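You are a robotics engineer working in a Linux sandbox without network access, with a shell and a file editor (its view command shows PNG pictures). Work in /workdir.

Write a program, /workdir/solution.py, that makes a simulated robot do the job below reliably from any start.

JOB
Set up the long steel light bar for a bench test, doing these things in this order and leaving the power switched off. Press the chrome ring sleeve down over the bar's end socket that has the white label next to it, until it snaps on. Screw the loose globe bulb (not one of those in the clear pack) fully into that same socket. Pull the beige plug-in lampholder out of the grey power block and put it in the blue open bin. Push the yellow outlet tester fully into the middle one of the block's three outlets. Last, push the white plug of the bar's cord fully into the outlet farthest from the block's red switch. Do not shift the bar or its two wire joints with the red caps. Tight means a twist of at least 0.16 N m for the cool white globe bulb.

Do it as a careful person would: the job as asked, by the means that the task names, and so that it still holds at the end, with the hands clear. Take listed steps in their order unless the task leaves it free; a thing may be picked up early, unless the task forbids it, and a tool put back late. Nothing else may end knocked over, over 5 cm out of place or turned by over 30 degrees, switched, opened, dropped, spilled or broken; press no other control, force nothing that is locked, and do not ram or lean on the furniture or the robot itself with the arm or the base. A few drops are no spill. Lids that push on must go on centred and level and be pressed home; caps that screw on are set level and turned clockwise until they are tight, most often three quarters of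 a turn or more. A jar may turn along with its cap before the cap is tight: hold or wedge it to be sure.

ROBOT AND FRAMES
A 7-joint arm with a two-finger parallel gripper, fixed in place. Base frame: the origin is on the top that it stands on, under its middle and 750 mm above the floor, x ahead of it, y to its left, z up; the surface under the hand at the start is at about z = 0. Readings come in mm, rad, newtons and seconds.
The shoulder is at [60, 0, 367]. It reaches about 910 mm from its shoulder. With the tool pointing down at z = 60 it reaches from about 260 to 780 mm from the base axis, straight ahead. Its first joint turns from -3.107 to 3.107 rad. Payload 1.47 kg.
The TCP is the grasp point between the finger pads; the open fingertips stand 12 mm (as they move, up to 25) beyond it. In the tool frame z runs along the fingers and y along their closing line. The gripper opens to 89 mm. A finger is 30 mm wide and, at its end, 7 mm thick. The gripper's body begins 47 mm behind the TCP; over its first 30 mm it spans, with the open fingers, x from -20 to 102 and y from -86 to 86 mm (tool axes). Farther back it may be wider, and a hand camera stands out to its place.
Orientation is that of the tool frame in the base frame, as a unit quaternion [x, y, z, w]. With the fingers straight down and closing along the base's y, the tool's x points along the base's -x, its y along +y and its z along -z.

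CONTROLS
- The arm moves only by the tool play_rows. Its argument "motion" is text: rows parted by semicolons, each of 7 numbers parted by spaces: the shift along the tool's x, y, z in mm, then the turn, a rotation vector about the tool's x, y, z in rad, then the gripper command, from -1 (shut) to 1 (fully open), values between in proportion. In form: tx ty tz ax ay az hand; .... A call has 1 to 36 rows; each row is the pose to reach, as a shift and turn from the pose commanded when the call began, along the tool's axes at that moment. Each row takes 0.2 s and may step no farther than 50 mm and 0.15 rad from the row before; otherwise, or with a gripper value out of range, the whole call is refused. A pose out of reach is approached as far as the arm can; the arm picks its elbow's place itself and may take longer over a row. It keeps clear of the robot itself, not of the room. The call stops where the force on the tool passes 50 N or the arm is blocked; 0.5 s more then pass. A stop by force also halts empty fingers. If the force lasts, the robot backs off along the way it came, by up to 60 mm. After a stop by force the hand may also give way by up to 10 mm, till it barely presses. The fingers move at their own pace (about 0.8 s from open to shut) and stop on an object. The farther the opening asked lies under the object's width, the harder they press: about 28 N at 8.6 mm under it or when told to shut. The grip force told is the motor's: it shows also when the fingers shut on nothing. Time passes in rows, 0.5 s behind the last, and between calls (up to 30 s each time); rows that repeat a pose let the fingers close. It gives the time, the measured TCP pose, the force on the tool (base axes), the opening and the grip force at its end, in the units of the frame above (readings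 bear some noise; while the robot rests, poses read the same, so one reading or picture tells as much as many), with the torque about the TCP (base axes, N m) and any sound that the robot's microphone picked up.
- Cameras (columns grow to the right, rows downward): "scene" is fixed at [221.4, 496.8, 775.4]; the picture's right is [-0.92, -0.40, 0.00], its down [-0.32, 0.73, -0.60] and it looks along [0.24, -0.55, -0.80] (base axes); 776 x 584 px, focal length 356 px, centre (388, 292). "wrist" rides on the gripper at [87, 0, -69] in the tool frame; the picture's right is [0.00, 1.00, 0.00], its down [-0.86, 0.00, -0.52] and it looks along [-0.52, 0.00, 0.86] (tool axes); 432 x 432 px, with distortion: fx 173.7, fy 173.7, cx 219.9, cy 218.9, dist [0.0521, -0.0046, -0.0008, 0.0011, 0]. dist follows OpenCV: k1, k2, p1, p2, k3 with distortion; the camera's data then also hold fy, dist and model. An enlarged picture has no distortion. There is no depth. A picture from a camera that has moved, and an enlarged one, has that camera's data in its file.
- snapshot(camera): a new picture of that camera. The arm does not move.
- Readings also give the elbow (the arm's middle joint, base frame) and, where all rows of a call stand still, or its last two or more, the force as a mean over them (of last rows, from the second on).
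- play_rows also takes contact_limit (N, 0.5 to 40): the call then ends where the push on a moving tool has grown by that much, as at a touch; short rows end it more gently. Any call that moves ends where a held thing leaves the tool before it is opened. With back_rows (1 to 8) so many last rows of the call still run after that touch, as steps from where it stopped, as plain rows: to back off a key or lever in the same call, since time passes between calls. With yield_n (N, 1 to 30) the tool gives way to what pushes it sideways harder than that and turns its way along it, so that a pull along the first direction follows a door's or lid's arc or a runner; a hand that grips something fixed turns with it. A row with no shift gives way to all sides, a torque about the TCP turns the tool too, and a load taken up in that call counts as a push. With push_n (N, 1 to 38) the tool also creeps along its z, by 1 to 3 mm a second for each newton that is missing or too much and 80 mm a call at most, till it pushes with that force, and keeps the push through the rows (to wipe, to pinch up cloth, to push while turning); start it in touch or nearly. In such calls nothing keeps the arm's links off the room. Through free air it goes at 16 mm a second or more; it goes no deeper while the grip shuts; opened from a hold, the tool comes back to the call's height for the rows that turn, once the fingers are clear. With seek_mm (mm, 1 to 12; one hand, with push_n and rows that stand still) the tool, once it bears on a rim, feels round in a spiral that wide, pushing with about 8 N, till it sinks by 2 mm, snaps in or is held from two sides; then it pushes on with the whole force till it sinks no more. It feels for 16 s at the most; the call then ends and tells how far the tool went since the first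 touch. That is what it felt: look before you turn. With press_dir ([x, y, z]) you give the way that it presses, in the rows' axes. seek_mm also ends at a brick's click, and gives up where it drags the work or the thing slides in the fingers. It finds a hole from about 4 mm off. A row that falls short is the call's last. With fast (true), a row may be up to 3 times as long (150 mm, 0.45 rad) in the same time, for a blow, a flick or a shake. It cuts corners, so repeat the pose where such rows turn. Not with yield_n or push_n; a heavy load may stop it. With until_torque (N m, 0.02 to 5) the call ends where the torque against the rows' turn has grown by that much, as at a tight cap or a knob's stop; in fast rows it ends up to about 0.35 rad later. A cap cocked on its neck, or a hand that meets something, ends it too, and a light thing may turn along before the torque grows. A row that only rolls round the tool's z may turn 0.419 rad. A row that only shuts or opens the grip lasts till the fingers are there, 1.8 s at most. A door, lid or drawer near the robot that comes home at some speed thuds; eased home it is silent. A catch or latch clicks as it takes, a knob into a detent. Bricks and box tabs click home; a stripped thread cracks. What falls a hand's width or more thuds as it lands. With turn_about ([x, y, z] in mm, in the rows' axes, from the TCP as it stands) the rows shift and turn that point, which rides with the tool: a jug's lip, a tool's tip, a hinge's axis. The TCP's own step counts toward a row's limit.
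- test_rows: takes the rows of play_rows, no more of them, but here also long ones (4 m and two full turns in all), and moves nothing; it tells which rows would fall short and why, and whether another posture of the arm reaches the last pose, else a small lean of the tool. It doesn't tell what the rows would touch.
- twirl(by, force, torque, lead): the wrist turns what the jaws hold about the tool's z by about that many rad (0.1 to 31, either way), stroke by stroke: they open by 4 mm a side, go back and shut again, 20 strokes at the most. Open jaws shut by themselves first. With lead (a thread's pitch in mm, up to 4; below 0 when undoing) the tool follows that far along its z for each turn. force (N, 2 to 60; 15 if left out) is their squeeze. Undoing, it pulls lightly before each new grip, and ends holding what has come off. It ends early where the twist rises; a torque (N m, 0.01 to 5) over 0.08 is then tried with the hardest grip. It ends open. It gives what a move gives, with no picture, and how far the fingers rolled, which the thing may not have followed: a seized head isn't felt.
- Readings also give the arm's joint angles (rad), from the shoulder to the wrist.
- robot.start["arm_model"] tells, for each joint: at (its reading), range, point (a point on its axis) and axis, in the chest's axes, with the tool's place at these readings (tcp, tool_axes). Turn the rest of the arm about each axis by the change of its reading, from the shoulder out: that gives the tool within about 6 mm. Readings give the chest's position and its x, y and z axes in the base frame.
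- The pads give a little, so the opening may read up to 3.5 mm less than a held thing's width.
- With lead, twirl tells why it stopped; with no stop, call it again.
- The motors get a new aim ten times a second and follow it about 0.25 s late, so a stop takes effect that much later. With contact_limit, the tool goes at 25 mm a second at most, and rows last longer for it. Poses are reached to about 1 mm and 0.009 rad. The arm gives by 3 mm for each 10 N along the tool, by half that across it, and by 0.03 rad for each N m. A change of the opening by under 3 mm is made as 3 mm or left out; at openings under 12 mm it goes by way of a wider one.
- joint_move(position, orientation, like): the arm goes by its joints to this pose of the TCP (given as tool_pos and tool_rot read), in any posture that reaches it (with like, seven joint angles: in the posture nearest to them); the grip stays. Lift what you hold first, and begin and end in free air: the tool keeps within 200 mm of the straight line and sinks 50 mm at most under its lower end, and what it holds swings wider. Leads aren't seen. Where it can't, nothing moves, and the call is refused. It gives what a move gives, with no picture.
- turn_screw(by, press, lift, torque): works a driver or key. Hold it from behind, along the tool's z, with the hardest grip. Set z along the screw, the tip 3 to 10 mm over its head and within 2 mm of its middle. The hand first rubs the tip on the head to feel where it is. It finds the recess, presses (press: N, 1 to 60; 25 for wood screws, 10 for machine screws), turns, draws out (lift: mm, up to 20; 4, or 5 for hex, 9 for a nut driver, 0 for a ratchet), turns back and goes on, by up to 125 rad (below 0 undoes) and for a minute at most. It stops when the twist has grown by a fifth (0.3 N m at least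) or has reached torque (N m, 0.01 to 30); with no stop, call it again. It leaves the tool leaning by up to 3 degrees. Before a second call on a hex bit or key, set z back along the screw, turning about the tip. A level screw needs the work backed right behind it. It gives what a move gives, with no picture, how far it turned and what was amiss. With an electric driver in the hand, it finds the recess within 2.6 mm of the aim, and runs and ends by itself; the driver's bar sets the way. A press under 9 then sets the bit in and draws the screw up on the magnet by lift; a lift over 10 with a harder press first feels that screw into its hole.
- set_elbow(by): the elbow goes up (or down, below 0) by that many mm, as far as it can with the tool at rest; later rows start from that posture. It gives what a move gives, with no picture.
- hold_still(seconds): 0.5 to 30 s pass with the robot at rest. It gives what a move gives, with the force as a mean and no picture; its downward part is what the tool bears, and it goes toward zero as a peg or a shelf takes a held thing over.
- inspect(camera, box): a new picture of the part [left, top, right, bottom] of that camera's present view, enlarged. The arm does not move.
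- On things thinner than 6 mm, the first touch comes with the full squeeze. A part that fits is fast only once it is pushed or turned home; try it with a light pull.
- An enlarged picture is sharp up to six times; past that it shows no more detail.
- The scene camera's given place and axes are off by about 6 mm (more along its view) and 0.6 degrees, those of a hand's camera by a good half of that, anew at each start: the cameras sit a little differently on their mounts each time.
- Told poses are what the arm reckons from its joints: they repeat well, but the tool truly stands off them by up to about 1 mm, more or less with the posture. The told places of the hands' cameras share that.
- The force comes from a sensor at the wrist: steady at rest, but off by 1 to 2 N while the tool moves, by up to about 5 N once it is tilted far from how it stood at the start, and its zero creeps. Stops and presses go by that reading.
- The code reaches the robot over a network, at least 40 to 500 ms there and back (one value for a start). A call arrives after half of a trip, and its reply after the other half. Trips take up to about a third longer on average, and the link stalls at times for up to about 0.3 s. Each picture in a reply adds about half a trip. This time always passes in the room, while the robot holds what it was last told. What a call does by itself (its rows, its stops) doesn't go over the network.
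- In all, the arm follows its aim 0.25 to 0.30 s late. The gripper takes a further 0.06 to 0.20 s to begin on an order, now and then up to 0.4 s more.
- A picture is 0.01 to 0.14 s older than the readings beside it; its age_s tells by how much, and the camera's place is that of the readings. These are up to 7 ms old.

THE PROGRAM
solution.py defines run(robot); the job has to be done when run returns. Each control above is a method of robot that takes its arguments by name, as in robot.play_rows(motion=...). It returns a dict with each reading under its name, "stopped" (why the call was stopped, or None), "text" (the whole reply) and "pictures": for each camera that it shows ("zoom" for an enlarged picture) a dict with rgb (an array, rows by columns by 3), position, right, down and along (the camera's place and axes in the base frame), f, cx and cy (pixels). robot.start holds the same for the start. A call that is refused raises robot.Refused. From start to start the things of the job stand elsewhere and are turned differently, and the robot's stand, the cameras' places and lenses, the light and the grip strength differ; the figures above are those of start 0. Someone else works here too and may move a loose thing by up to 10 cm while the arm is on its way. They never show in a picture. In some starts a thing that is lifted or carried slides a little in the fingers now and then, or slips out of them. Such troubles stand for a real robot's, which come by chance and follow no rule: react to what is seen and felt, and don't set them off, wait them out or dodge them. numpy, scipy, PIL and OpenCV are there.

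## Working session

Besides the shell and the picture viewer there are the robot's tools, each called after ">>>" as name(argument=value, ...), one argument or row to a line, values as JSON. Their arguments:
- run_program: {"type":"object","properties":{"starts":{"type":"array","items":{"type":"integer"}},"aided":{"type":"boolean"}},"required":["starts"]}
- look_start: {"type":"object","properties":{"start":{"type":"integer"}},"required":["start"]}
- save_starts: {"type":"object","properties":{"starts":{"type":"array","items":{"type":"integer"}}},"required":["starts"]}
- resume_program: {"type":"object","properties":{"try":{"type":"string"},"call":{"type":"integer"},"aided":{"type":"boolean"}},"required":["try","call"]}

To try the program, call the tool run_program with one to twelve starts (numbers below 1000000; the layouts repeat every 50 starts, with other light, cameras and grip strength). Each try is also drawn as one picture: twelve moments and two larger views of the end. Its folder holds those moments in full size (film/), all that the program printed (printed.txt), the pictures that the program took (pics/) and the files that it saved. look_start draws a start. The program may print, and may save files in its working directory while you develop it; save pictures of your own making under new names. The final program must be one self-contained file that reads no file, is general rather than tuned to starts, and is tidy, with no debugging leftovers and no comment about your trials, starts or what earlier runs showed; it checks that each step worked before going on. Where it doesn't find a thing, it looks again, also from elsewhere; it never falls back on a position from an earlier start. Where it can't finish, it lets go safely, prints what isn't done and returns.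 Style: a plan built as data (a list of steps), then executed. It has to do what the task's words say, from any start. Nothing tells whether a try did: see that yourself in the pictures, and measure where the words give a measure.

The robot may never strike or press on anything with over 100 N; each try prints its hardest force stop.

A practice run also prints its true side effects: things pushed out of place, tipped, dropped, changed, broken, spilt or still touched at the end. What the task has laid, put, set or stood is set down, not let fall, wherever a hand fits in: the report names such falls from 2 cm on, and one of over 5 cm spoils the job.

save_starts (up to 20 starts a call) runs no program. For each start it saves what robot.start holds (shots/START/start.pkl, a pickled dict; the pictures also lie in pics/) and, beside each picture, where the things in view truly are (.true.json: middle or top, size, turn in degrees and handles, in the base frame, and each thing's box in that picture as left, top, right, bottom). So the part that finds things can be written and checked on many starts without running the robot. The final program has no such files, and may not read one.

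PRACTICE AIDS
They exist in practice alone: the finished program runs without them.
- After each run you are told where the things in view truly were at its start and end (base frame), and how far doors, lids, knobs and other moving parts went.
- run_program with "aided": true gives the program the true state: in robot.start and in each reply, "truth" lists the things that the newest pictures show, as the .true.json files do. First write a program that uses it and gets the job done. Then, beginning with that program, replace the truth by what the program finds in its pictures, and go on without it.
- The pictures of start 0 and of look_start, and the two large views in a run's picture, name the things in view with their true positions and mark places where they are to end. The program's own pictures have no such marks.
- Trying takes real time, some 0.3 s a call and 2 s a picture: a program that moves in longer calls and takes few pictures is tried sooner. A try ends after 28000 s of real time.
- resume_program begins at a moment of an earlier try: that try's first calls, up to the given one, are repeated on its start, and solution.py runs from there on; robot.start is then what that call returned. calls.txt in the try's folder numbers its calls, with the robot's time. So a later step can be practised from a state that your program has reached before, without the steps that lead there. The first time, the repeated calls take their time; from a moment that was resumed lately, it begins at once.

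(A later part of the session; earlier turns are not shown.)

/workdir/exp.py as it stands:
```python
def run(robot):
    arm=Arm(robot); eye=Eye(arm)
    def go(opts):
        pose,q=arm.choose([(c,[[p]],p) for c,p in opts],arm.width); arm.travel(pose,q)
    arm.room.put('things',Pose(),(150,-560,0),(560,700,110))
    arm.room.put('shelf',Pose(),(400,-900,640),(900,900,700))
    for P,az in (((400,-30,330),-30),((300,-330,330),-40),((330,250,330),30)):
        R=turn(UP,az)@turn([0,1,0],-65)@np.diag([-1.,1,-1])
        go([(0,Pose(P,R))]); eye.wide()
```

```bash
cd /workdir && ls && wc -l src/* && cat build.sh && diff -r src src_v3 && echo same
```

```text
__pycache__
base.py
bp.py
build.sh
dev.py
dv.py
e1.py
ed.py
exp.py
exp_collect.py
fake.py
fake2.py
held.py
held2.py
hm.py
hooks_drop.py
kin.py
lay.py
lg.sh
lg2.sh
lib.py
log.txt
mont.py
mounts.pkl
off.py
om.py
pics
plan.py
pt.py
pt2.py
pt3.py
res.py
runs
sh.sh
shots
show.py
sm.sh
solution.py
sp.py
src
src_v1
src_v2
src_v3
start0
t1.py
t10.py
t11.py
t12.py
t13.py
t14.py
t15.py
t16.py
t2.py
t20.py
t21.py
t22.py
t3.py
t30.py
t31.py
t32.py
t33.py
t34.py
t35.py
t36.py
t37.py
t38.py
t39.py
t4.py
t40.py
t41.py
t42.py
t43.py
t5.py
t50.py
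t51.py
t52.py
t53.py
t6.py
t7.py
t8.py
t9.py
tab.py
tab2.py
tab3.py
tophook.py
v
vis.py
  126 src/1_geometry.py
  385 src/2_arm.py
  311 src/3_eye.py
  150 src/4_things.py
  358 src/5_bench.py
  648 src/6_job.py
 1978 total
#!/bin/bash
# build.sh final | dev | exp
cd /workdir
case $1 in
 final) cat src/*.py > solution.py;;
 dev) cat src/*.py dev.py > solution.py; [ -f hooks.py ] && cat hooks.py >> solution.py;;
 exp) cat src/*.py exp.py dev.py > solution.py; [ -f hooks.py ] && cat hooks.py >> solution.py;;
esac
cat src/*.py > lib.py
python -m py_compile solution.py && wc -l solution.py
(cd /tmp && python -c "import runpy; runpy.run_path(\"/workdir/solution.py\")") || echo IMPORT FAILED
same
```

```bash
cd /workdir && cat src/6_job*
```

```text
# ---------------------------------------------------------------- the job

def tester_hold(angle, tips, roll=0.0, side=-1, penalty=0.0):
    """A hold of the tester; rolled by a quarter turn, it goes across its thinner way."""
    width = 27 if 45 < roll % 180 < 135 else 31
    return flat_hold(angle, side, tips, width, width + 22, roll, penalty)


def moving_holds(angle, tips, roll=0.0):
    """Holds of the tester from above, tilted by more or less."""
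    return [tester_hold(angle + tilt, tips, roll + lean, side, abs(tilt) / 15 + abs(lean) / 4)
            for tilt in (0, 15, -15, 30, -30) for side in (1, -1) for lean in (0, 15, -15)]


def tight_holds(pose, axis):
    """Holds from above, across one of its axes, for a tester that has fallen in among other things."""
    width, across, holds = (71, 31, 27)[axis], pose.R[:, axis], []
    middle = pose(TESTER.spot * (axis > 0))
    if abs(across[2]) < 0.7:
        for side, tilt, aside in grid((1, -1), (0, 20, -20), (0, 10, -10) + (20, -20, 28, -28) * (axis > 0)):
            R = axes_from(side * across, np.cross(side * across, -UP))[:, [0, 2, 1]] * (1, 1, -1)
            tool = Pose(middle + aside * R[:, 0], turn(across, tilt) @ R).backed(tip_length(width))
            holds.append(Hold(pose.inverse() @ tool, width, width + 8, 0.0, abs(tilt) / 20 + abs(aside) / 10))
    return holds


def plug_hold(side, pitch, roll):
    """A hold of the plug from above. Where it leans aside, the lower finger keeps close to the plug, off the cord."""
    height = abs(roll) / 7 + abs(pitch) / 4 - 5
    hold = flat_hold(pitch - 90, side, (0, height), 23, 31, roll, abs(roll) / 8 + abs(pitch) / 15 + (side < 0))
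    return hold._replace(pose=hold.pose.moved((0, roll / 5, 0)))


def in_outlet(y, front, facing):
    """The pose, in the block's frame, of a thing whose point `front` is pushed home onto an outlet."""
    return Pose((0, y, 0), axes_from(np.array([facing, 0.0, 0.0]), -UP)) @ Pose(-np.array(front))


SLEEVE_HOLDS = round_holds(11, 49.5, 66, tilts=(0, 10, 20, 30))
BULB_HOLDS = round_holds(5, 76.5, FULL_OPENING, squeeze=70)
LAMPHOLDER_HOLDS = round_holds(-11, 35, 52, tilts=(0, 10, -10, 20, -20, 30, -30))
SLEEVE_RUN_UP = 50.0
SLEEVE_FOLLOW_THROUGH = 25.0, 31.0      # of the first push, and of any further one
BULB_PITCH = 3.6
BULB_LEAST_TURN = 6.0       # rad; its thread is about twice as long
BULB_TWIST = 0.26           # N m; well over what counts as tight

# What goes into an outlet has to be taken aslant, and the tester from lying label down. For each way
# that such a thing may lie: the holds that bring it on, how it then lies (None: it is ready to
# go in), and holds that only move it to where the arm can reach those.
TESTER_TURNS = {
    LABEL_DOWN: ([tester_hold(29, (-4, -1.5))], None, moving_holds(-90, (-12, -3), 180)),
    ON_ITS_END: ([tester_hold(123, (-16, -1.5))], LABEL_DOWN, moving_holds(180, (-16, 0))),
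    LEANING_BACK: ([tester_hold(133, (-14, -1.5))], LABEL_DOWN, moving_holds(195, (-16, 0))),
    LEANING_OVER: ([tester_hold(118, (-16, -1.5))], LABEL_DOWN, moving_holds(165, (-16, 0))),
    **{rest: ([tester_hold(-147, (-16, 1.5), roll)], ON_ITS_END, moving_holds(-90, (-12, -3), roll))
       for rest, roll in ((LABEL_UP, 0), (ON_ONE_SIDE, -90), (ON_OTHER_SIDE, 90))},
}
PLUG_FROM_ABOVE = [plug_hold(*choice)
                   for choice in grid((1, -1), (0, 12, -12, 24, -24), (0, 7, -7, 14, -14, 19, -19))]
PLUG_ASLANT = flat_hold(-31, 1, (4.5, 9.5), 23, 34)
PLUG_TURNS = {PLUG.rests[0]: ([PLUG_ASLANT], None, PLUG_FROM_ABOVE)}

# seat: its pose when home, in the block's frame; lead: from where it is brought there; prongs: their length;
# back: how far its back lies behind its origin; opening: that of the fingers as they come down on its back.
Insert = namedtuple("Insert", "thing turns seat lead prongs back opening")
TESTER_INSERT = Insert(TESTER, TESTER_TURNS, in_outlet(0, (17.5, 0, -2.5), -1), (0, 0, HOVER), 18.5, 36, 0)
PLUG_INSERT = Insert(PLUG, PLUG_TURNS, in_outlet(OUTLET_PITCH, (9, 0, 0), 1), (110, 190, 35), 16, 25, 30)
OUTLET_TRIES = [(-0.6, 0.3), (3, 0), (-4, 0), (-1, 1.5), (1.5, -1.5), (-2, -1)]     # where to begin feeling for it

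# The cord runs round the red caps and under their wires, so it has to be drawn out low and from slack.
# The crossing is given as (x, y, heading) in the bar's frame, the places to park from the table under the block.
PLUG_CROSSING = [(-148, 123, 34), (-80, 91, 74), (10, 81, 84), (90, 80, 70), (165, 72, 58)]
PLUG_PARKS = [(230, 340), (200, 315), (250, 375), (165, 290), (200, 400)]
PLUG_LIFT = 25.0
CORD_WIDTH = 4.9
CAP_SHIFT = 20.0            # the red caps count as shifted from this distance on


class Job(Bench):
    """The steps of the job. Each raises Trouble unless it has seen or felt that it worked."""

    def __init__(self, robot):
        super().__init__(robot)
        self.follow_through = SLEEVE_FOLLOW_THROUGH[0]
        self.screwed = 0.0      # rad that the bulb has been turned by
        self.caps = None        # the middle of the two red caps, as first seen

    # Getting to know the bench

    def survey(self):
        """Finds the block from high above."""
        views = []
        self.room.put("things", Pose(), (150, -900, 0), (900, 900, 130))
        self.room.put("shelf", Pose(), (400, -900, 640), (900, 250, 900))
        self.arm.line(self.arm.pose.raised(min(0.0, 260 - self.arm.pose.p[2])))
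        sweep = [-50, 10, 65] if azimuth_of(self.arm.pose.p) < 10 else [65, 10, -50]
        for azimuth in [*sweep, 90, 40, -20, -80]:
            try:
                self.overlook(azimuth)
            except OutOfReach:
                continue
            views.append(self.eye.wide())
            if len(views) >= 3 and (block := search_block(views)).score > 0.4:
                self.set_block(block.pose)
                return self.room.put("things", self.floor, (90, -420, 0), (320, 720, 100))
        raise Trouble("the power block is not to be found")

    def set_block(self, pose):
        self.block, self.floor = pose, standing(*pose.p[:2], 0, pose.yaw)
        for name, solid in FURNITURE.items():
            self.room.put(name, self.floor, *solid)
        self.note(LAMPHOLDER, LAMPHOLDER.rests[0].moved(self.floor([0, -OUTLET_PITCH, 0])))

    def set_bar(self, pose):
        self.bar = pose
        self.room.put("bar", pose, (-53, -23.5, -RIM_HEIGHT), (53, 460, 20 - RIM_HEIGHT))
        self.room.put("socket", pose, (-8, -8, -RIM_HEIGHT), (8, 8, -10), 10)
        self.room.put("other sockets", pose, (-10, 137, -RIM_HEIGHT), (10, 440, -10), 10)

    def by_bar(self, x, y, height=0.0):
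        """A point given in the bar's frame, at a height over the table."""
        return self.bar([x, y, height - RIM_HEIGHT])

    def learn_mount(self):
        """Looks at the two free outlets from five sides, which fixes their place and the camera's mount."""
        middle, views, poses = self.block([0, OUTLET_PITCH / 2, 0]), [], []
        for distance, slant, swing in (260, 20, 0), (190, 30, 70), (170, 10, 0), (190, 30, -70), (260, 35, 130):
            try:
                self.look_at(middle, distance, slant, swing)
            except OutOfReach:
                continue
            view = self.eye.zoom(middle, 60)
            match = fit(OUTLETS, [view], poses[-1] if poses else self.block, (12, 12, 2, 0, 0, 2), 1.5)[0]
            if match.score > 0.4:
                views.append(view), poses.append(match.pose)
        if len(views) < 3:
            raise Trouble("the outlets are not clearly seen")
        self.eye.mount, block = calibrate(OUTLETS, views, poses, BLOCK_TOP)
        self.set_block(block)

    def find_bar(self):
        """Finds the bar's labelled end from above, and makes sure of it from nearer by."""
        for _ in self.lookouts(self.floor([40, 480, 0]), RIM_HEIGHT):
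            guess = search_bar(self.eye.wide(), self.on_bench)
            if guess.score > 0.25:
                for view in self.views_of(guess.pose([0, 50, 0]), 260, 130):
                    match = fit(BAR, [view], guess.pose, (10, 10, 0, 0, 0, 8), 2)[0]
                    if match.score > 0.38:
                        return self.set_bar(match.pose)
        raise Trouble("the light bar is not to be found")

    def find_loose_things(self):
        """Finds what stands about, so that the hand can go low round it."""
        self.find(BIN, self.floor([200, -30, 0]))
        self.find(TESTER, self.floor([100, 150, 0]))
        self.find(BULB, self.by_bar(120, -120))
        self.room.remove("things")

    def find_socket(self):
        """The exact place of the labelled socket, from close above."""
        for view in self.views_of(self.bar.p, 190, 45):
            match = fit(SOCKET, [view], self.bar, (15, 15, 0, 0, 0, 0), 1.5)[0]
            if match.score > 0.3:
                return self.set_bar(match.pose)
        raise Trouble("the socket is not clearly seen")

    def fetch(self, thing, holds, near, then=lambda grasp: []):
        """Finds a thing and takes hold of it, following it if it is moved meanwhile."""
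        for _ in range(4):
            self.find(thing, near)
            try:
                return self.pick(thing, holds, then)
            except Moved as trouble:
                print(f"Looking again: {trouble}.")
                across = self.hold.pose.R[:, 1]
                holds = [hold._replace(penalty=hold.penalty + abs(hold.pose.R[:, 1] @ across)) for hold in holds]
        raise Trouble(f"the {thing.name} could not be taken")

    # The sleeve and the bulb

    def press_sleeve(self):
        arm = self.arm
        if self.stands_in(SLEEVE, Pose(self.bar.p + 2.5 * UP)):
            self.pick(SLEEVE, SLEEVE_HOLDS)
            self.lift()
        elif not self.load:
            self.find_socket()
            self.fetch(SLEEVE, SLEEVE_HOLDS, self.bar.p)
            self.lift()
        seat = self.carry([(0, pose) for pose in turned(Pose(self.bar.p + 2.5 * UP))], skip=["socket", "bar"])
        self.line_up(seat, 26)
        arm.listen()
        self.sink_into(seat, 1.5)
        if not arm.heard("snap"):
            # The snap takes more force than the fingers can keep up, so the push is a brisk one.
            over = arm.pose
            arm.line(over.raised(SLEEVE_RUN_UP), stride=10)
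            self.check_hold()
            arm.nudge(-(SLEEVE_RUN_UP + self.follow_through) * UP, fast=True)
            self.follow_through = SLEEVE_FOLLOW_THROUGH[1]
            arm.line(over.raised(arm.pose.p[2] - over.p[2]), stride=10)     # undoes the bar's creep under the load
        if not arm.heard("snap"):
            raise BadHold("the sleeve did not snap on")
        self.let_go()
        self.note(SLEEVE, seat)

    def set_bulb(self):
        if self.stands_in(BULB, Pose(self.bar.p + 40 * UP)):
            return
        if not self.load:
            self.find_socket()
            self.fetch(BULB, BULB_HOLDS, self.bar.p)
            self.lift()
        seat = self.carry([(0, pose) for pose in turned(Pose(self.bar.p + 44.5 * UP))])
        self.line_up(seat, 25)
        self.sink_into(seat, 2)
        self.arm.nudge(-UP)
        self.screw(min(2.5, 2.7 - self.arm.q[6]), 0.2, until_torque=0.1)
        self.let_go()

    def tighten_bulb(self):
        arm, backed_off = self.arm, False
        self.note(BULB, Pose(np.r_[self.bar.p[:2], self.places[BULB.name].p[2]]))
        grasps = turned(Pose(self.places[BULB.name].p + 5 * UP, pointing_down(0)))
        arm.grip(FULL_OPENING)
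        grasp = arm.approach([(0, [taking(grasp)], grasp) for grasp in grasps], FULL_OPENING, [BULB.name])
        arm.line(grasp, stride=10, touch=5)
        for _ in range(12):
            if self.stroke(3.6) < BULB_TWIST:
                continue
            if self.screwed > BULB_LEAST_TURN or backed_off:
                break
            backed_off = True       # tight so soon, it sits askew on the thread
            for _ in range(2):
                self.stroke(-max(0.5, min(3.6, self.screwed + 0.5)))
        else:
            raise Trouble("the bulb does not get tight")
        self.room.put(BULB.name, self.places[BULB.name], *BULB.bulk[:2], 46)    # the least push would shift the bar
        arm.line(arm.pose.raised(100), stride=25)

    def stroke(self, angle):
        """Takes a new grip on the bulb and turns it by so many rad, or till it is tight; gives the twist."""
        arm, bulb = self.arm, self.places[BULB.name]
        self.roll(-1.8 * np.sign(angle) - arm.q[6], 0.4)
        arm.settle(Pose(bulb.p + 5 * UP, pointing_down(arm.pose.yaw)))
        if arm.grip(70) < 73:
            raise Trouble("the bulb is not in the socket")
        idle, before = arm.moment[2], self.screwed
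        if angle > 0:
            arm.nudge(-0.8 * UP)
            stopped = self.screw(angle, 0.12, until_torque=0.1)
            while stopped and arm.q[6] < 2.8 and abs(arm.moment[2] - idle) < BULB_TWIST:
                self.screw(0.05, 0.05)
        else:
            self.screw(angle, 0.12)
        self.note(BULB, bulb.raised((before - self.screwed) * BULB_PITCH / (2 * np.pi)))
        twist = abs(arm.moment[2] - idle)
        arm.grip(FULL_OPENING)
        return twist

    def roll(self, angle, stride, lead=0.0, **options):
        """Turns the tool about its own axis by so many rad, going down a thread of this lead."""
        angles = np.linspace(0, angle, int(abs(angle) / stride - 1e-6) + 2)[1:]
        return self.arm.play([(0, 0, a * lead / (2 * np.pi), 0, 0, a) for a in angles], **options)

    def screw(self, angle, stride, **options):
        """Turns the bulb down its thread; tells whether that was stopped."""
        before = self.arm.q[6]
        stopped = self.roll(angle, stride, BULB_PITCH, **options)
        self.screwed += self.arm.q[6] - before
        return stopped

    # The lampholder

    def bin_lampholder(self):
        arm = self.arm
        place = self.find(BIN, self.floor([200, -30, 0]))
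        if not self.load:
            self.pull_lampholder()
        tools = [(abs(aside) / 20, Pose(place.p - 25 * UP, pointing_down(place.yaw + flip + aside)))
                 for flip in (0, 180) for aside in (0, 15, -15)]
        seat = self.carry([(cost, tool @ self.held) for cost, tool in tools], skip=[BIN.name])
        if self.eye.zoom(place.p, 115).share_within(BLUE, place(grid((-60, 60), (-88, 88), (-75, 0)))) < 0.86:
            raise Trouble("the bin has moved")
        arm.line(self.tool_for(seat).raised(20), stride=10, touch=4)
        if self.touch_down(seat, beyond=20) > 20:
            raise Trouble("the lampholder met the bin's rim")
        self.let_go()

    def pull_lampholder(self):
        arm, place = self.arm, self.places[LAMPHOLDER.name]
        self.pick(LAMPHOLDER, LAMPHOLDER_HOLDS)
        arm.listen()
        arm.line(arm.pose.raised(40), stride=20)
        if not arm.heard("pop"):
            self.let_go()
            self.note(LAMPHOLDER, place)
            raise Trouble("the lampholder did not come out")
< truncated lines 302-340 >
...        with suppress(OutOfReach):
                    self.pick(thing, holds, skip=skip)
                    return goal
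        raise OutOfReach(f"the {thing.name} is out of the fingers' reach")

    def start_in_outlet(self, insert):
        """Puts the held thing's prongs into an outlet, far enough for it to stand there."""
        arm, seat = self.arm, self.block @ insert.seat
        self.line_up(seat, insert.prongs + 6)
        arm.listen()
        for shift in OUTLET_TRIES:
            aim = seat.moved(self.block.R[:, :2] @ shift)
            self.slide_over(aim)
            height = self.touch_down(aim, force=3, beyond=0)
            if height > insert.prongs - 4:
                touched = arm.pose.p[2]
                arm.play(np.zeros((3, 6)), push_n=10, seek_mm=4, press_dir=(-UP @ arm.pose.R).tolist())
                height += arm.pose.p[2] - touched
            if height <= insert.prongs - 4:
                arm.press(13)
                arm.add_load(-0.9)
                if self.is_caught():
                    return self.let_go()
            arm.line(self.tool_for(aim).raised(insert.prongs + 6), stride=6)
            self.check_hold()
            self.follow_slide()
        raise BadHold(f"the {self.load.name} did not find the slots")

    def is_caught(self):
        """Whether the held thing's prongs are in the slots, which then hold it from both sides."""
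        places = []
        for shift in 2.5, -5, 2.5:
            self.arm.nudge(shift * self.block.R[:, 1])
            places.append(self.arm.pose.p)
        return norm(places[1] - places[0]) < 2

    def press_home(self, insert):
        """Presses with the fingertips on the back of a thing that stands in an outlet till it snaps in."""
        arm, seat = self.arm, self.block @ insert.seat
        if not arm.heard("snap"):
            back = seat([-insert.back, 0, 0])
            clearance = self.places[insert.thing.name].p[2] - seat.p[2] + 4
            options = []
            for azimuth, tilt in grid(range(0, 360, 90), (0, 8, -8, 16, -16, 24, -24)):
                tool = Pose(back, pointing_down(self.block.yaw + azimuth, tilt)).backed(tip_length(0))
                if insert.opening == 0:
                    tool = tool.moved(15 * np.sign(tool.R[2, 0]) * tool.R[:, 0] * (tilt != 0))
                if insert.opening == 0 or azimuth % 180:
                    play = tool.moved(-15 * level(azimuth_of(tool.p)))
                    options.append((abs(tilt) / 16, [[tool.raised(70), tool, play]], tool))
            arm.grip(insert.opening)
            tool = arm.approach(options, insert.opening, [insert.thing.name])
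            arm.settle(tool.raised(70))
            arm.line(tool.raised(clearance), stride=10, touch=4)
            arm.grip(0)
            if arm.line(tool.raised(-3), stride=2, touch=3):
                arm.press(37)
                if not arm.heard("snap") and not arm.reply["stopped"]:
                    arm.add_load(0.6)
                arm.add_load(-1)
            else:
                self.forget(insert.thing)
            arm.grip(insert.opening)
            arm.line(tool.raised(70), stride=15)
        if not arm.heard("snap"):
            raise Trouble(f"the {insert.thing.name} did not snap in")
        self.note(insert.thing, seat)
        arm.listen()

    # The cord

    def watch_caps(self):
        """Notes where the red caps lie; later on, checks that they still lie there."""
        point = self.by_bar(-78, 204, 8)
        found = (view.patches(RED, point, 110)[:2] for view in self.views_of(point, 280, 130, slant=0))
        caps = next(filter(None, found), None)
        if not caps:
            raise Trouble("the red caps are not to be seen")
        middle = np.mean(caps, axis=0)
        if self.caps is None:
            self.caps = middle
        if norm(middle - self.caps) > CAP_SHIFT:
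            raise Trouble(f"the red caps are seen {norm(middle - self.caps):.0f} mm from their place")

    def lay(self, rest, next_holds=()):
        """The plug is towed to its place: its cord, if lifted, would lift the wires and their caps."""
        if self.load is not PLUG:
            return super().lay(rest, next_holds)

        def retaking(pose):
            return [taking(pose @ standing(0, 0, yaw=spring) @ PLUG_ASLANT.pose) for spring in (0, -10, -20)]

        def towing(pose):
            round_bulb = self.by_bar(160, -20, PLUG_LIFT) + self.tool_for(pose).p - pose.p * (1, 1, 0)
            return curve(arm.pose, [round_bulb] * int(along > 0), self.tool_for(pose).raised(PLUG_LIFT))

        arm, (across, along, _) = self.arm, self.bar.local(self.arm.pose.p)
        if along > 0 and across < 50:       # not yet over the bar, it has no slack
            return self.leave_plug()
        parks = [(i / 3 + abs(aside) / 40, self.floor @ standing(x, y, yaw=90 + aside) @ rest)
                 for i, (x, y) in enumerate(PLUG_PARKS) for aside in (0, 10, -10, 20, -20, 40, -40)]
        parks = [(cost + self.wear(pose), pose) for cost, pose in parks]
        try:
            options = [(cost, [[arm.pose, *towing(pose), *leaving(self.tool_for(pose))[1:]], *retaking(pose)], pose)
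                       for cost, pose in parks]
            pose = arm.choose(options, self.hold.opening)[0]
            self.tow(towing(pose))
        except OutOfReach:
            pose = self.carry(parks, retaking)
        self.set_down(pose)

    def free_plug(self):
        """Where the robot's stand leaves no room to grasp the plug, draws it away with the fingertips on its top."""
        arm = self.arm
        for _ in range(3):
            top = self.find(PLUG, self.by_bar(*PLUG_CROSSING[0][:2])).p + 8 * UP
            lack = 82 - self.room.gap_to("stand", top)
            if lack < 14:
                return
            tools = [(abs(tilt) / 15, Pose(top, pointing_down(azimuth, tilt)).backed(tip_length(0)))
                     for azimuth, tilt in grid(range(0, 360, 30), (0, 10, -10, 20, -20))]
            arm.grip(0)
            tool = arm.approach([(cost, [[tool.raised(HOVER), tool]], tool) for cost, tool in tools], 0, [PLUG.name])
            arm.line(tool.raised(12), stride=15)
            arm.line(tool.raised(-3), stride=2, touch=3)
            arm.line(arm.pose.moved(lack * level(azimuth_of(top)) - UP), stride=4)
            arm.line(arm.pose.raised(HOVER), stride=15)
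        raise Trouble("the plug stays close to the robot's stand")

    def cross_bar(self):
        """Takes the plug low over the bar, to the side from which the cord can be drawn out."""
        def clearance(tool):
            beside_stand = self.room.gap_to("stand", tool(hand_points(31))).min()
            return min(arm.hand_gap(tool, 31, [PLUG.name]), 7) + min(beside_stand, 15)

        @lru_cache(maxsize=None)
        def passing(x, y, heading):
            return max((arm.leant(self.by_bar(x, y + aside, 33), pointing_down(self.bar.yaw + heading))
                        for aside in range(0, 21, 4)), key=clearance)

        def crossing(grasp):
            flip = 180 * (grasp.R[:, 0] @ self.places[PLUG.name].R[:, 0] < 0)
            ahead = [stop for stop in PLUG_CROSSING[:-1] if stop[0] > self.bar.local(grasp.p)[0] + 20]
            return [passing(x, y, heading + flip) for x, y, heading in [*ahead, PLUG_CROSSING[-1]]]

        arm, higher = self.arm, 12 if self.load else 0      # after being held up on the way
        if not self.load:
            self.fetch(PLUG, PLUG_FROM_ABOVE, self.by_bar(*PLUG_CROSSING[0][:2]), crossing)
        self.lift(higher or PLUG_LIFT)
        self.tow([stop.raised(higher) for stop in crossing(arm.pose)])
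        self.leave_plug()

    def leave_plug(self):
        carried = self.arm.pose @ self.held
        self.set_down(Pose(np.r_[carried.p[:2], PLUG.rests[0].p[2]], carried.R))

    def pay_out(self, far):
        """Carries cord out beyond the red caps till its loop lies at y = far, so that the plug draws on slack."""
        reached, carried = 0.0, False
        for _ in range(5):
            before, reached = reached, self.loop_end()
            lack = far - reached
            if lack < 18 or carried and reached < before + 8:       # far enough, or as far as it will go
                return
            middle = self.by_bar(-245, 115)
            self.look_at(middle, 280, slant=0)
            view, options = self.eye.zoom(middle, 140), []
            for y in range(40, 215, 25):
                guess = Pose(self.by_bar(-255, y), self.bar.R)
                strand = fit(CORD, [view], guess, (110, 0, 0, 0, 0, 50), 2, axes=self.bar.R)[0]
                if strand.score > 0.42 and self.room.gap_to("stand", strand.pose.p) > 25:
                    options += self.cord_ways(strand.pose, min(90 + 1.3 * lack, 230))
            carried = self.carry_cord(*self.arm.approach(options, 36))
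        raise Trouble("the cord does not stay out")

    def loop_end(self):
        """How far along the bar the cord's loop reaches."""
        middle = self.by_bar(-145, 320)
        guess = Pose(middle, self.bar.R @ turn(UP, 90))
        for view in self.views_of(middle, 280, 140, slant=0):
            strand = fit(CORD, [view], guess, (0, 130, 0, 0, 0, 50), 2, axes=self.bar.R)[0]
            if strand.score > 0.35:
                return self.bar.local(strand.pose.p)[1]
        raise Trouble("the cord's loop is not clearly seen")

    def cord_ways(self, strand, wanted):
        """Options for taking the cord at a place and carrying it about the wanted distance along its loop."""
        arm, options, (x, y, _) = self.arm, [], self.bar.local(strand.p)
        for flip, lean, end_y in grid((0, 180), (0, 18, -18, 33, -33), (290, 270, 250, 230)):
            R = pointing_down(strand.yaw + 90 + flip)
            grasp = arm.leant(strand.p, R, R[:, 1], lean)
            stops = [(min(max(x + 20, 0.5 * x - 115), -190), (y + end_y) / 2, 88), (0.45 * x - 78, end_y, 72)]
            way = [arm.leant(self.by_bar(x, y, 32), pointing_down(self.bar.yaw + heading + flip))
                   for x, y, heading in stops]
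            way.append(way[-1].raised(-24))
            cost = (abs(np.hypot(stops[1][0] - x, end_y - y) - wanted) + 290 - end_y) / 30 + abs(lean) / 12
            options.append((cost, [[grasp.raised(80), grasp, *way, way[-1].raised(100)]], (grasp, way)))
        return options

    def carry_cord(self, grasp, way):
        """Takes the cord and lays it down at the end of a way; tells whether it stayed in the fingers."""
        arm = self.arm
        arm.grip(36)
        arm.line(grasp.raised(15), stride=20)
        arm.line(grasp.raised(-6), stride=2, touch=3)
        arm.nudge(0.7 * UP)
        arm.grip(0)
        for pose in [arm.pose.raised(20), *way]:
            if abs(arm.width - CORD_WIDTH) > 2.5 or arm.line(pose, stride=15):
                break
        carried = arm.pose.is_like(way[-1])
        arm.grip(36)
        arm.line(arm.pose.raised(100), stride=25)
        return carried

    def draw_cord(self):
        """Draws the slack through under the wires by taking the plug halfway to the block."""
        if not self.load:
            self.fetch(PLUG, PLUG_FROM_ABOVE, self.by_bar(*PLUG_CROSSING[-1][:2]))
            self.lift(PLUG_LIFT)
        self.lay(PLUG.rests[0])

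    # Ending, and getting out of trouble

    def stand_clear(self):
        self.arm.grip(60)
        self.overlook(0)

    def recover(self, afresh):
        """After trouble: brings the hand up; to begin afresh, lays down what it holds."""
        arm = self.arm
        del arm.refused[:-2]
        if not self.still_held():
            arm.line(arm.pose.raised(max(0.0, 170 - arm.pose.p[2])), stride=15)
            return
        carried = (arm.pose @ self.held).p
        low = self.load is PLUG and self.room.gap_to("block", carried) > 60
        arm.line(arm.pose.raised(max(0.0, (8 + PLUG_LIFT if low else 110) - carried[2])), stride=10)
        if self.load is TESTER or afresh and self.load is not LAMPHOLDER:
            self.lay(rest_of(self.load, self.places[self.load.name]))

    def give_up(self):
        """Sets down what the hand holds, at worst right where it is, and lifts the hand."""
        with suppress(Trouble):
            if self.still_held():
                self.lay(rest_of(self.load, self.places[self.load.name]))
        with suppress(Trouble):
            if self.still_held():
                self.arm.line(self.arm.pose.raised(-self.arm.pose.p[2]), stride=10, touch=3)
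                self.let_go()
        with suppress(Trouble):
            self.recover(False)


# needed: whether the plan has to end when the step fails.
Step = namedtuple("Step", "title action tries needed", defaults=[True])


def build_plan(job):
    return [
        Step("find the power block", job.survey, 2),
        Step("measure the outlets", job.learn_mount, 2),
        Step("find the light bar", job.find_bar, 2),
        Step("find the bin, the tester and the bulb", job.find_loose_things, 2),
        Step("press the sleeve onto the labelled socket", job.press_sleeve, 8),
        Step("set the bulb in that socket", job.set_bulb, 6),
        Step("screw the bulb tight", job.tighten_bulb, 3),
        Step("move the lampholder from the block to the bin", job.bin_lampholder, 6),
        Step("push the tester into the middle outlet", partial(job.plug_in, TESTER_INSERT), 8),
        Step("note where the red caps lie", job.watch_caps, 2, needed=False),
        Step("make room round the plug", job.free_plug, 2, needed=False),
        Step("bring the plug across the bar", job.cross_bar, 5),
        Step("pay out slack cord", partial(job.pay_out, 350), 3, needed=False),
        Step("draw the cord halfway", job.draw_cord, 5),
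        Step("pay out more cord", partial(job.pay_out, 385), 3, needed=False),
        Step("push the plug into the outlet farthest from the switch", partial(job.plug_in, PLUG_INSERT), 8),
        Step("leave the red caps where they were", job.watch_caps, 2, needed=False),
        Step("take the hand away", job.stand_clear, 2, needed=False),
    ]


def carry_out(job, step):
    """Does a step, with its further tries; tells whether it is done."""
    for attempt in range(step.tries):
        try:
            step.action()
            return True
        except Trouble as trouble:
            print(f"While trying to {step.title}: {trouble}.")
            afresh = isinstance(trouble, BadHold) or attempt % 3 == 2
        try:
            job.recover(afresh)
        except Trouble as trouble:
            print(f"While clearing up: {trouble}.")
    return False


def run(robot):
    job, undone = Job(robot), []
    plan = build_plan(job)
    for index, step in enumerate(plan):
        if carry_out(job, step):
            continue
        if step.needed:
            job.give_up()
            undone += plan[index:]
            break
        undone.append(step)
    print("Not done: " + "; ".join(step.title for step in undone) if undone else "The job is done.")
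```

```bash
cd /workdir && cat t37.py && python t37.py 088 && ls runs | tail -12 && cat dev.py | head -120
```

```text
from off import *
import re,sys
for r in sorted(sum([glob.glob('runs/'+a+'*') for a in sys.argv[1:]],[])):
    L=open(r+'/log.txt').read()
    if 'STEP 15' not in L: continue
    S=pickle.load(open(r+'/states.pkl','rb')); b=S[max(S)]['job']['bar']; bar=Pose(b[1],b[2])
    out=[]
    for a,z in ('STEP 11','STEP 12'),('STEP 13','STEP 14'):
        seg=L.split(a)[1].split(z)[0].split('\n'); ends=[]
        for i,l in enumerate(seg):
            if 'loop_end>views_of>zoom' in l:
                m=[x for x in seg[i+1:i+3] if 'SEE CORD' in x]
                if m: ends.append(int(bar.local(np.array(re.search(r'\[(.*?)\]',m[0]).group(1).split(),float))[1]))
        out.append(ends)
    caps=[re.sub(r'vanit \[.*?\] ?','',c) for c in re.findall(r'CAPS (.*white.*)',L)]
    pre=[re.sub(r'vanit \[.*?\] ?','',c) for c in re.findall(r'CAPS (.*white.*)',L.split('STEP 14')[0])]
    print(r[5:],(S[max(S)]['job']['block'][1][:2]-[240,-245]).round(-1).astype(int),out,pre[-1],'->',caps[-1])
088_start252 [  0 400] [[], []] black [1, 3] white [2, 3] -> black [2, 0] white [4, 12]
088_start253 [0 0] [[], []] black [2, 3] white [4, 3] -> black [4, 0] white [5, 13]
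088_start256 [ 0 50] [[], []] black [3, 5] white [3, 6] -> black [2, -2] white [3, 11]
088_start257 [  0 -50] [[], []] black [1, 3] white [2, 3] -> black [2, 2] white [3, 15]
088_start259 [-50  50] [[], []] black [4, 5] white [4, 7] -> black [0, -4] white [1, 8]
088_start266 [-50   0] [[], []] black [4, 7] white [3, 5] -> black [2, -1] white [3, 11]
088_start267 [  0 400] [[], []] black [2, 5] white [2, 4] -> black [1, -3] white [1, 9]
088_start272 [0 0] [[], []] black [0, 0] white [1, 0] -> black [1, -1] white [3, 10]
088_start277 [ 0 50] [[], []] black [2, 4] white [3, 4] -> black [1, -3] white [2, 10]
088_start281 [  0 -50] [[], []] black [2, 4] white [2, 4] -> black [3, 3] white [4, 16]
086_start207
087_start207
088_start252
088_start253
088_start256
088_start257
088_start259
088_start266
088_start267
088_start272
088_start277
088_start281


# ================================================================ development only
import pickle as _pickle, time as _time, traceback as _tb, base64 as _b64, zlib as _zlib
np.set_printoptions(precision=1, suppress=True, linewidth=220)
_LOG = open('log.txt', 'w'); _SHOTS = []; _T0 = _time.process_time(); _print = print
SCENE = True; RESUME = None; FIRST = 0; LAST = 99; _STATES = {}
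def log(*a):
    _LOG.write(' '.join(str(x) for x in a) + '\n'); _LOG.flush()
def print(*a):
    log('PRINT', *a); _print(*a)
def _caller():
    return '>'.join(f.name for f in _tb.extract_stack()[:-2] if f.name not in ('<module>', 'run', '_run', 'call', 'play', 'wrap', '<lambda>', 'view_of', 'carry_out', '_carry', '_fs2', '_sh2') and 'solution' in f.filename)[-70:]
class Recorder:
    def __init__(s, robot):
        s._r = robot; s.start = robot.start; s.Refused = robot.Refused; s.n = 0; s.last = robot.start; s.truth = None
    def __getattr__(s, name):
        def call(**kw):
            s.n += 1
            try: r = getattr(s._r, name)(**kw)
            except s.Refused as e:
                log('#%d' % s.n, name, 'REFUSED', e, _caller(), kw.get('like')); raise
            known = ('time', 'tool_', 'contact_force', 'moment', 'gripper_w', 'finger_f', 'joint angles', 'elbow', 'joints allow', 'chest', 'truth', 'mean force', 'stops so far', 'picture', 'zoom', 'wrist')
            extra = [l[:150] for l in r['text'].split('\n') if l and not l.startswith(known)]
            if name in ('inspect', 'snapshot'):
                pic = list(r['pictures'].values())[-1]; s.truth = r.get('truth')
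                _SHOTS.append(dict(n=s.n, tag=_caller(), pic=pic, p=s.last['tool_pos'], rot=s.last['tool_rot'], w=s.last['gripper_width'], truth=r.get('truth'), fits=[], mount=(_JOB[0].eye.mount.p, _JOB[0].eye.mount.R)))
                log('#%d' % s.n, 'pic', len(_SHOTS) - 1, _caller())
                caps = [(t['name'][:5], t['centre'][:2]) for t in r.get('truth') or [] if ('splice' in t['name'] or 'vanity' in t['name']) and 'centre' in t]
                ref = dict(white=(-67, 630), black=(-54.5, 656), vanit=(17, 664))
                if caps and _JOB[0].bar is not None and _STATES and max(_STATES) >= 9: log('   CAPS', *sorted('%s %s' % (n, (np.array(c) - (_JOB[0].block.p[:2] / 5).round() * 5 - ref[n]).astype(int).tolist()) for n, c in caps))
            elif 'tool_pos' in r:
                s.last = r
                log('#%d' % s.n, name[:5], _caller(), 't%.0f' % r['time'], np.array(r['tool_pos']), 'F', np.array(r['contact_force']), 'M', r['moment'], 'w', r['gripper_width'], 'q', np.round(r['joint angles'], 2).tolist(), extra or '')
            else: log('#%d' % s.n, name, r['text'])
            return r
        return call
_NAMES = dict(SLEEVE='chrome socket sleeve', BULB='cool white globe bulb', LAMPHOLDER='plug-in lampholder', BIN='parts bin', TESTER='outlet tester', PLUG='extension cord plug', SOCKET='fourth lampholder', OUTLETS='middle bench outlet', BAR='fourth lampholder')
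def _oname(o):
    for k, v in globals().items():
        if k.isupper() and (v is o or getattr(v, 'outline', None) is o): return k
def _report(name, m):
    if m.pose is None: return log('   SEE', name, 'none')
    _SHOTS[-1]['fits'].append((name, m.pose.p, m.pose.R, m.score))
    t = [(x['centre'], x.get('yaw'), x.get('tilt')) for x in _JOB[0].arm.robot.truth or [] if x['name'] == _NAMES.get(name) and 'centre' in x]
    log('   SEE', name, '%.2f' % m.score, m.pose.p, 'yaw %.0f' % m.pose.yaw, 'up', np.round(m.pose.R[2], 2).tolist(), 'TRUE %s' % t if t else '')
_fit = fit; _search = search; _JOB = [None]
def fit(outline, *a, **k):
    r = _fit(outline, *a, **k)
    if not _tb.extract_stack()[-2].name.startswith(('search', '<listcomp>', '<genexpr>')): _report(_oname(outline), r[0])
    return r
def search(thing, *a, **k):
    t = _time.process_time(); r = _search(thing, *a, **k)
    for m in r[:2] or [Match(None, 0)]: _report(_oname(thing.outline), m)
    if _time.process_time() - t > 3: log('   slow search %.0f' % (_time.process_time() - t))
    return r
_choose = Arm.choose
def _ch(self, options, *a, **k):
    t = _time.process_time()
    try: return _choose(self, options, *a, **k)
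    finally:
        if _time.process_time() - t > 3: log('   slow choose %.0f' % (_time.process_time() - t), len(options))
Arm.choose = _ch
def _enc(v):
    if isinstance(v, Pose): return ('Pose', v.p, v.R)
    if isinstance(v, dict): return {k: _enc(x) for k, x in v.items()}
    if type(v) in (tuple, list): return type(v)(_enc(x) for x in v)
    return v
def _dec(v):
    if isinstance(v, tuple) and len(v) == 3 and isinstance(v[0], str) and v[0] == 'Pose': return Pose(v[1], v[2])
    if isinstance(v, dict): return {k: _dec(x) for k, x in v.items()}
    if type(v) in (tuple, list): return type(v)(_dec(x) for x in v)
    return v
_carry = carry_out; _Job = Job; _plan = build_plan
def carry_out(job, step):
    i = [s.title for s in _plan(job)].index(step.title)
    if not FIRST <= i <= LAST: return True
    rec = job.arm.robot
    st = {k: v for k, v in rec.start.items() if k not in ('truth', 'pictures')}
    st['pictures'] = {k: {**p, 'rgb': None} for k, p in rec.start['pictures'].items()}
    _STATES[i] = dict(n=rec.n, start=st, job=_enc({k: v for k, v in vars(job).items() if k not in ('arm', 'eye', 'room', 'load', 'hold', 'held', 'seeming')}), solids=_enc(job.room.solids), mount=_enc(job.eye.mount), opening=job.arm.opening)
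    log('STEP', i, step.title, 'after call', rec.n)
    r = _carry(job, step)
    if i == 6: log('NOTE screwed %.1f' % job.screwed)
    return r
def Job(robot):
    if RESUME:
        S = _pickle.loads(_zlib.decompress(_b64.b64decode(RESUME))); now = robot.start
        for p in S['start']['pictures'].values(): p['rgb'] = np.zeros((432, 432, 3), np.uint8)
        robot.start = S['start']; robot.n = S['n']
    job = _JOB[0] = _Job(robot)
    if RESUME:
        vars(job).update(_dec(S['job'])); job.room.solids.update(_dec(S['solids'])); job.eye.mount = _dec(S['mount']); job.arm.opening = S['opening']; job.arm.take(now); job.arm.aim = job.arm.pose
        for k in set(job.room.solids) - set(S['solids']): job.room.remove(k)
    return job
_run = run
def run(robot):
    try: _run(Recorder(robot))
    except Exception: print(_tb.format_exc())
    finally:
        log('CPU', _time.process_time() - _T0); _pickle.dump(_SHOTS, open('shots.pkl', 'wb')); _pickle.dump(_STATES, open('states.pkl', 'wb'))
_fs = Bench.follow_slide
_OFF = dict(sleeve=(0, 0, -11), bulb=(0, 0, -11.5), tester=(-1.5, 0, 0), plug=(0, 0, 0), lampholder=(0, 0, -28))
def _fs2(self):
    h = self.held; name = self.load.name
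    try: _fs(self)
    finally:
        tool = self.arm.pose; t = [x for x in self.arm.robot.truth or [] if x['name'] == _NAMES[name.upper()] and 'centre' in x]
        log('   HELD', name, 'world error of new held', t and np.array(t[0]['centre']) - tool(self.held(_OFF[name])), 'tilt', t and t[0].get('tilt'), 'SLID %s deg %.1f' % (tool.R @ (self.held.p - h.p), self.held.angle_to(h)) if h is not self.held else '')
Bench.follow_slide = _fs2
_pt = View.patches
def _pt2(self, colour, centre, span):
    r = _pt(self, colour, centre, span)
    if span == 110: log('NOTE caps', *[p[:2] for p in r])
    return r
View.patches = _pt2
_sa = search_anyhow
def search_anyhow(thing, *a):
    t = _time.process_time(); m = _sa(thing, *a); log('   ANYHOW %.0f s' % (_time.process_time() - t)); _report('TESTER', m); return m
```

View /workdir/start0/pics/000_scene.png

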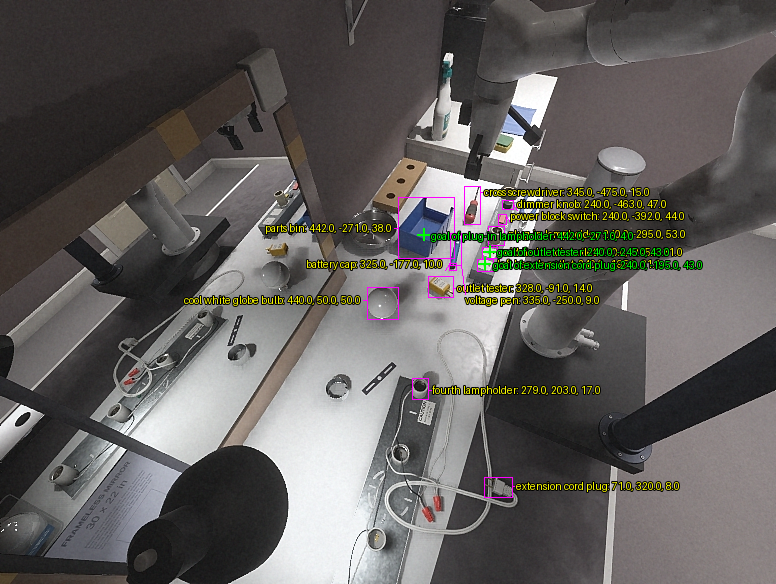

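```bash
cd /workdir && cat sp.py && grep -n "STEP\|CAPS\|pic " runs/088_start272/log.txt | sed -n '/STEP 9 /,$p' | cut -c1-170
```

```text
import pickle,sys,glob,cv2,numpy as np,lib
from dv import *
# sp.py RUNGLOB idx|all cols size [raw]
d=sys.argv[1]; ds=(glob.glob('runs/'+d) or sorted(glob.glob('runs/'+d+'*'))) if d!='-' else [sorted(glob.glob('runs/*'))[-1]]
cols=int(sys.argv[3]); sz=int(sys.argv[4]) if len(sys.argv)>4 else 432
ims=[]
for d in ds:
    o=pickle.load(open(d+'/shots.pkl','rb'))
    a=sys.argv[2]
    idx=range(len(o)) if a=='all' else range(*[int(v) for v in a.split(':')]) if a[0].isdigit() and ':' in a else [int(i) for i in a.split(',')] if a[-1].isdigit() else [i for i,s in enumerate(o) if re.search(a,s['tag'])]
    for i in idx:
        if i>=len(o): continue
        s=o[i]; v=View(s['pic'],Pose(s['p'],Rotation.from_quat(s['rot']).as_matrix()),s['w'],Pose(*s.get('mount',())))
        items=[(getattr(getattr(lib,n),'outline',getattr(lib,n)),Pose(p,R)) for n,p,R,sc in s.get('fits',[])[:2]] if len(sys.argv)<6 else []
        if s['pic']['rgb'].shape[0]!=s['pic']['rgb'].shape[1]: im=cv2.resize(np.ascontiguousarray(gam(s['pic']['rgb'])[...,::-1]),(sz*4//3,sz),interpolation=cv2.INTER_AREA)
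        else: im=overlay(v,items,sz,False)
        cv2.putText(im,'%s:%d %s'%(d.split('start')[1],i,' '.join('%.2f'%f[3] for f in s.get('fits',[])[:2])),(3,14),0,.5,(0,255,255)); ims.append(im)
sheet(ims,cols)
368:STEP 9 note where the red caps lie after call 305
374:#311 pic 46 watch_caps><genexpr>>views_of>zoom
375:   CAPS black [1, 1] white [0, 0]
377:STEP 10 make room round the plug after call 311
379:#313 pic 47 free_plug>find>zoom
380:   CAPS black [1, 1] white [0, 0]
384:#316 pic 48 free_plug>find>examine>zoom
385:   CAPS black [1, 1] white [0, 0]
387:STEP 11 bring the plug across the bar after call 316
389:#318 pic 49 cross_bar>fetch>find>examine>zoom
390:   CAPS black [1, 1] white [0, 0]
395:#322 pic 50 cross_bar>fetch>pick>track>zoom
396:   CAPS black [1, 1] white [0, 0]
399:#324 pic 51 cross_bar>fetch>pick>track>zoom
400:   CAPS black [1, 1] white [0, 0]
416:STEP 12 pay out slack cord after call 338
420:#342 pic 52 pay_out>loop_end>views_of>zoom
421:   CAPS black [0, 0] white [1, 0]
424:#344 pic 53 pay_out>zoom
425:   CAPS black [0, 0] white [1, 0]
448:#360 pic 54 pay_out>loop_end>views_of>zoom
449:   CAPS black [0, 0] white [1, 0]
452:#362 pic 55 pay_out>zoom
453:   CAPS black [0, 0] white [1, 0]
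476:#378 pic 56 pay_out>loop_end>views_of>zoom
477:   CAPS black [0, 0] white [1, 0]
479:STEP 13 draw the cord halfway after call 378
482:#381 pic 57 draw_cord>fetch>find>examine>zoom
483:   CAPS vanit [0, 1]
486:#383 pic 58 draw_cord>fetch>find>examine>zoom
487:   CAPS vanit [0, 1]
492:#387 pic 59 draw_cord>fetch>pick>track>zoom
493:   CAPS vanit [0, 1]
496:#389 pic 60 draw_cord>fetch>pick>track>zoom
497:   CAPS vanit [0, 1]
513:STEP 14 pay out more cord after call 403
518:#408 pic 61 pay_out>loop_end>views_of>zoom
519:   CAPS black [0, 0] white [1, 0]
522:#410 pic 62 pay_out>zoom
523:   CAPS black [0, 0] white [1, 0]
546:#426 pic 63 pay_out>loop_end>views_of>zoom
547:   CAPS black [0, 0] white [3, 8]
550:#428 pic 64 pay_out>zoom
551:   CAPS black [0, 0] white [3, 8]
574:#444 pic 65 pay_out>loop_end>views_of>zoom
575:   CAPS black [0, 0] white [3, 10]
577:STEP 15 push the plug into the outlet farthest from the switch after call 444
581:#448 pic 66 plug_in>make_ready>find>examine>zoom
590:#456 pic 67 plug_in>make_ready>take_up>pick>track>zoom
593:#458 pic 68 plug_in>make_ready>take_up>pick>track>zoom
606:#470 pic 69 plug_in>start_in_outlet>line_up>follow_slide>zoom
650:STEP 16 leave the red caps where they were after call 512
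656:#518 pic 70 watch_caps><genexpr>>views_of>zoom
657:   CAPS black [1, -1] white [3, 10]
659:STEP 17 take the hand away after call 518
```

```bash
cd /workdir && python sp.py 088_start272 46,52,54,56,61,63,65,70 4 480 raw
```

```text
(no output)
```

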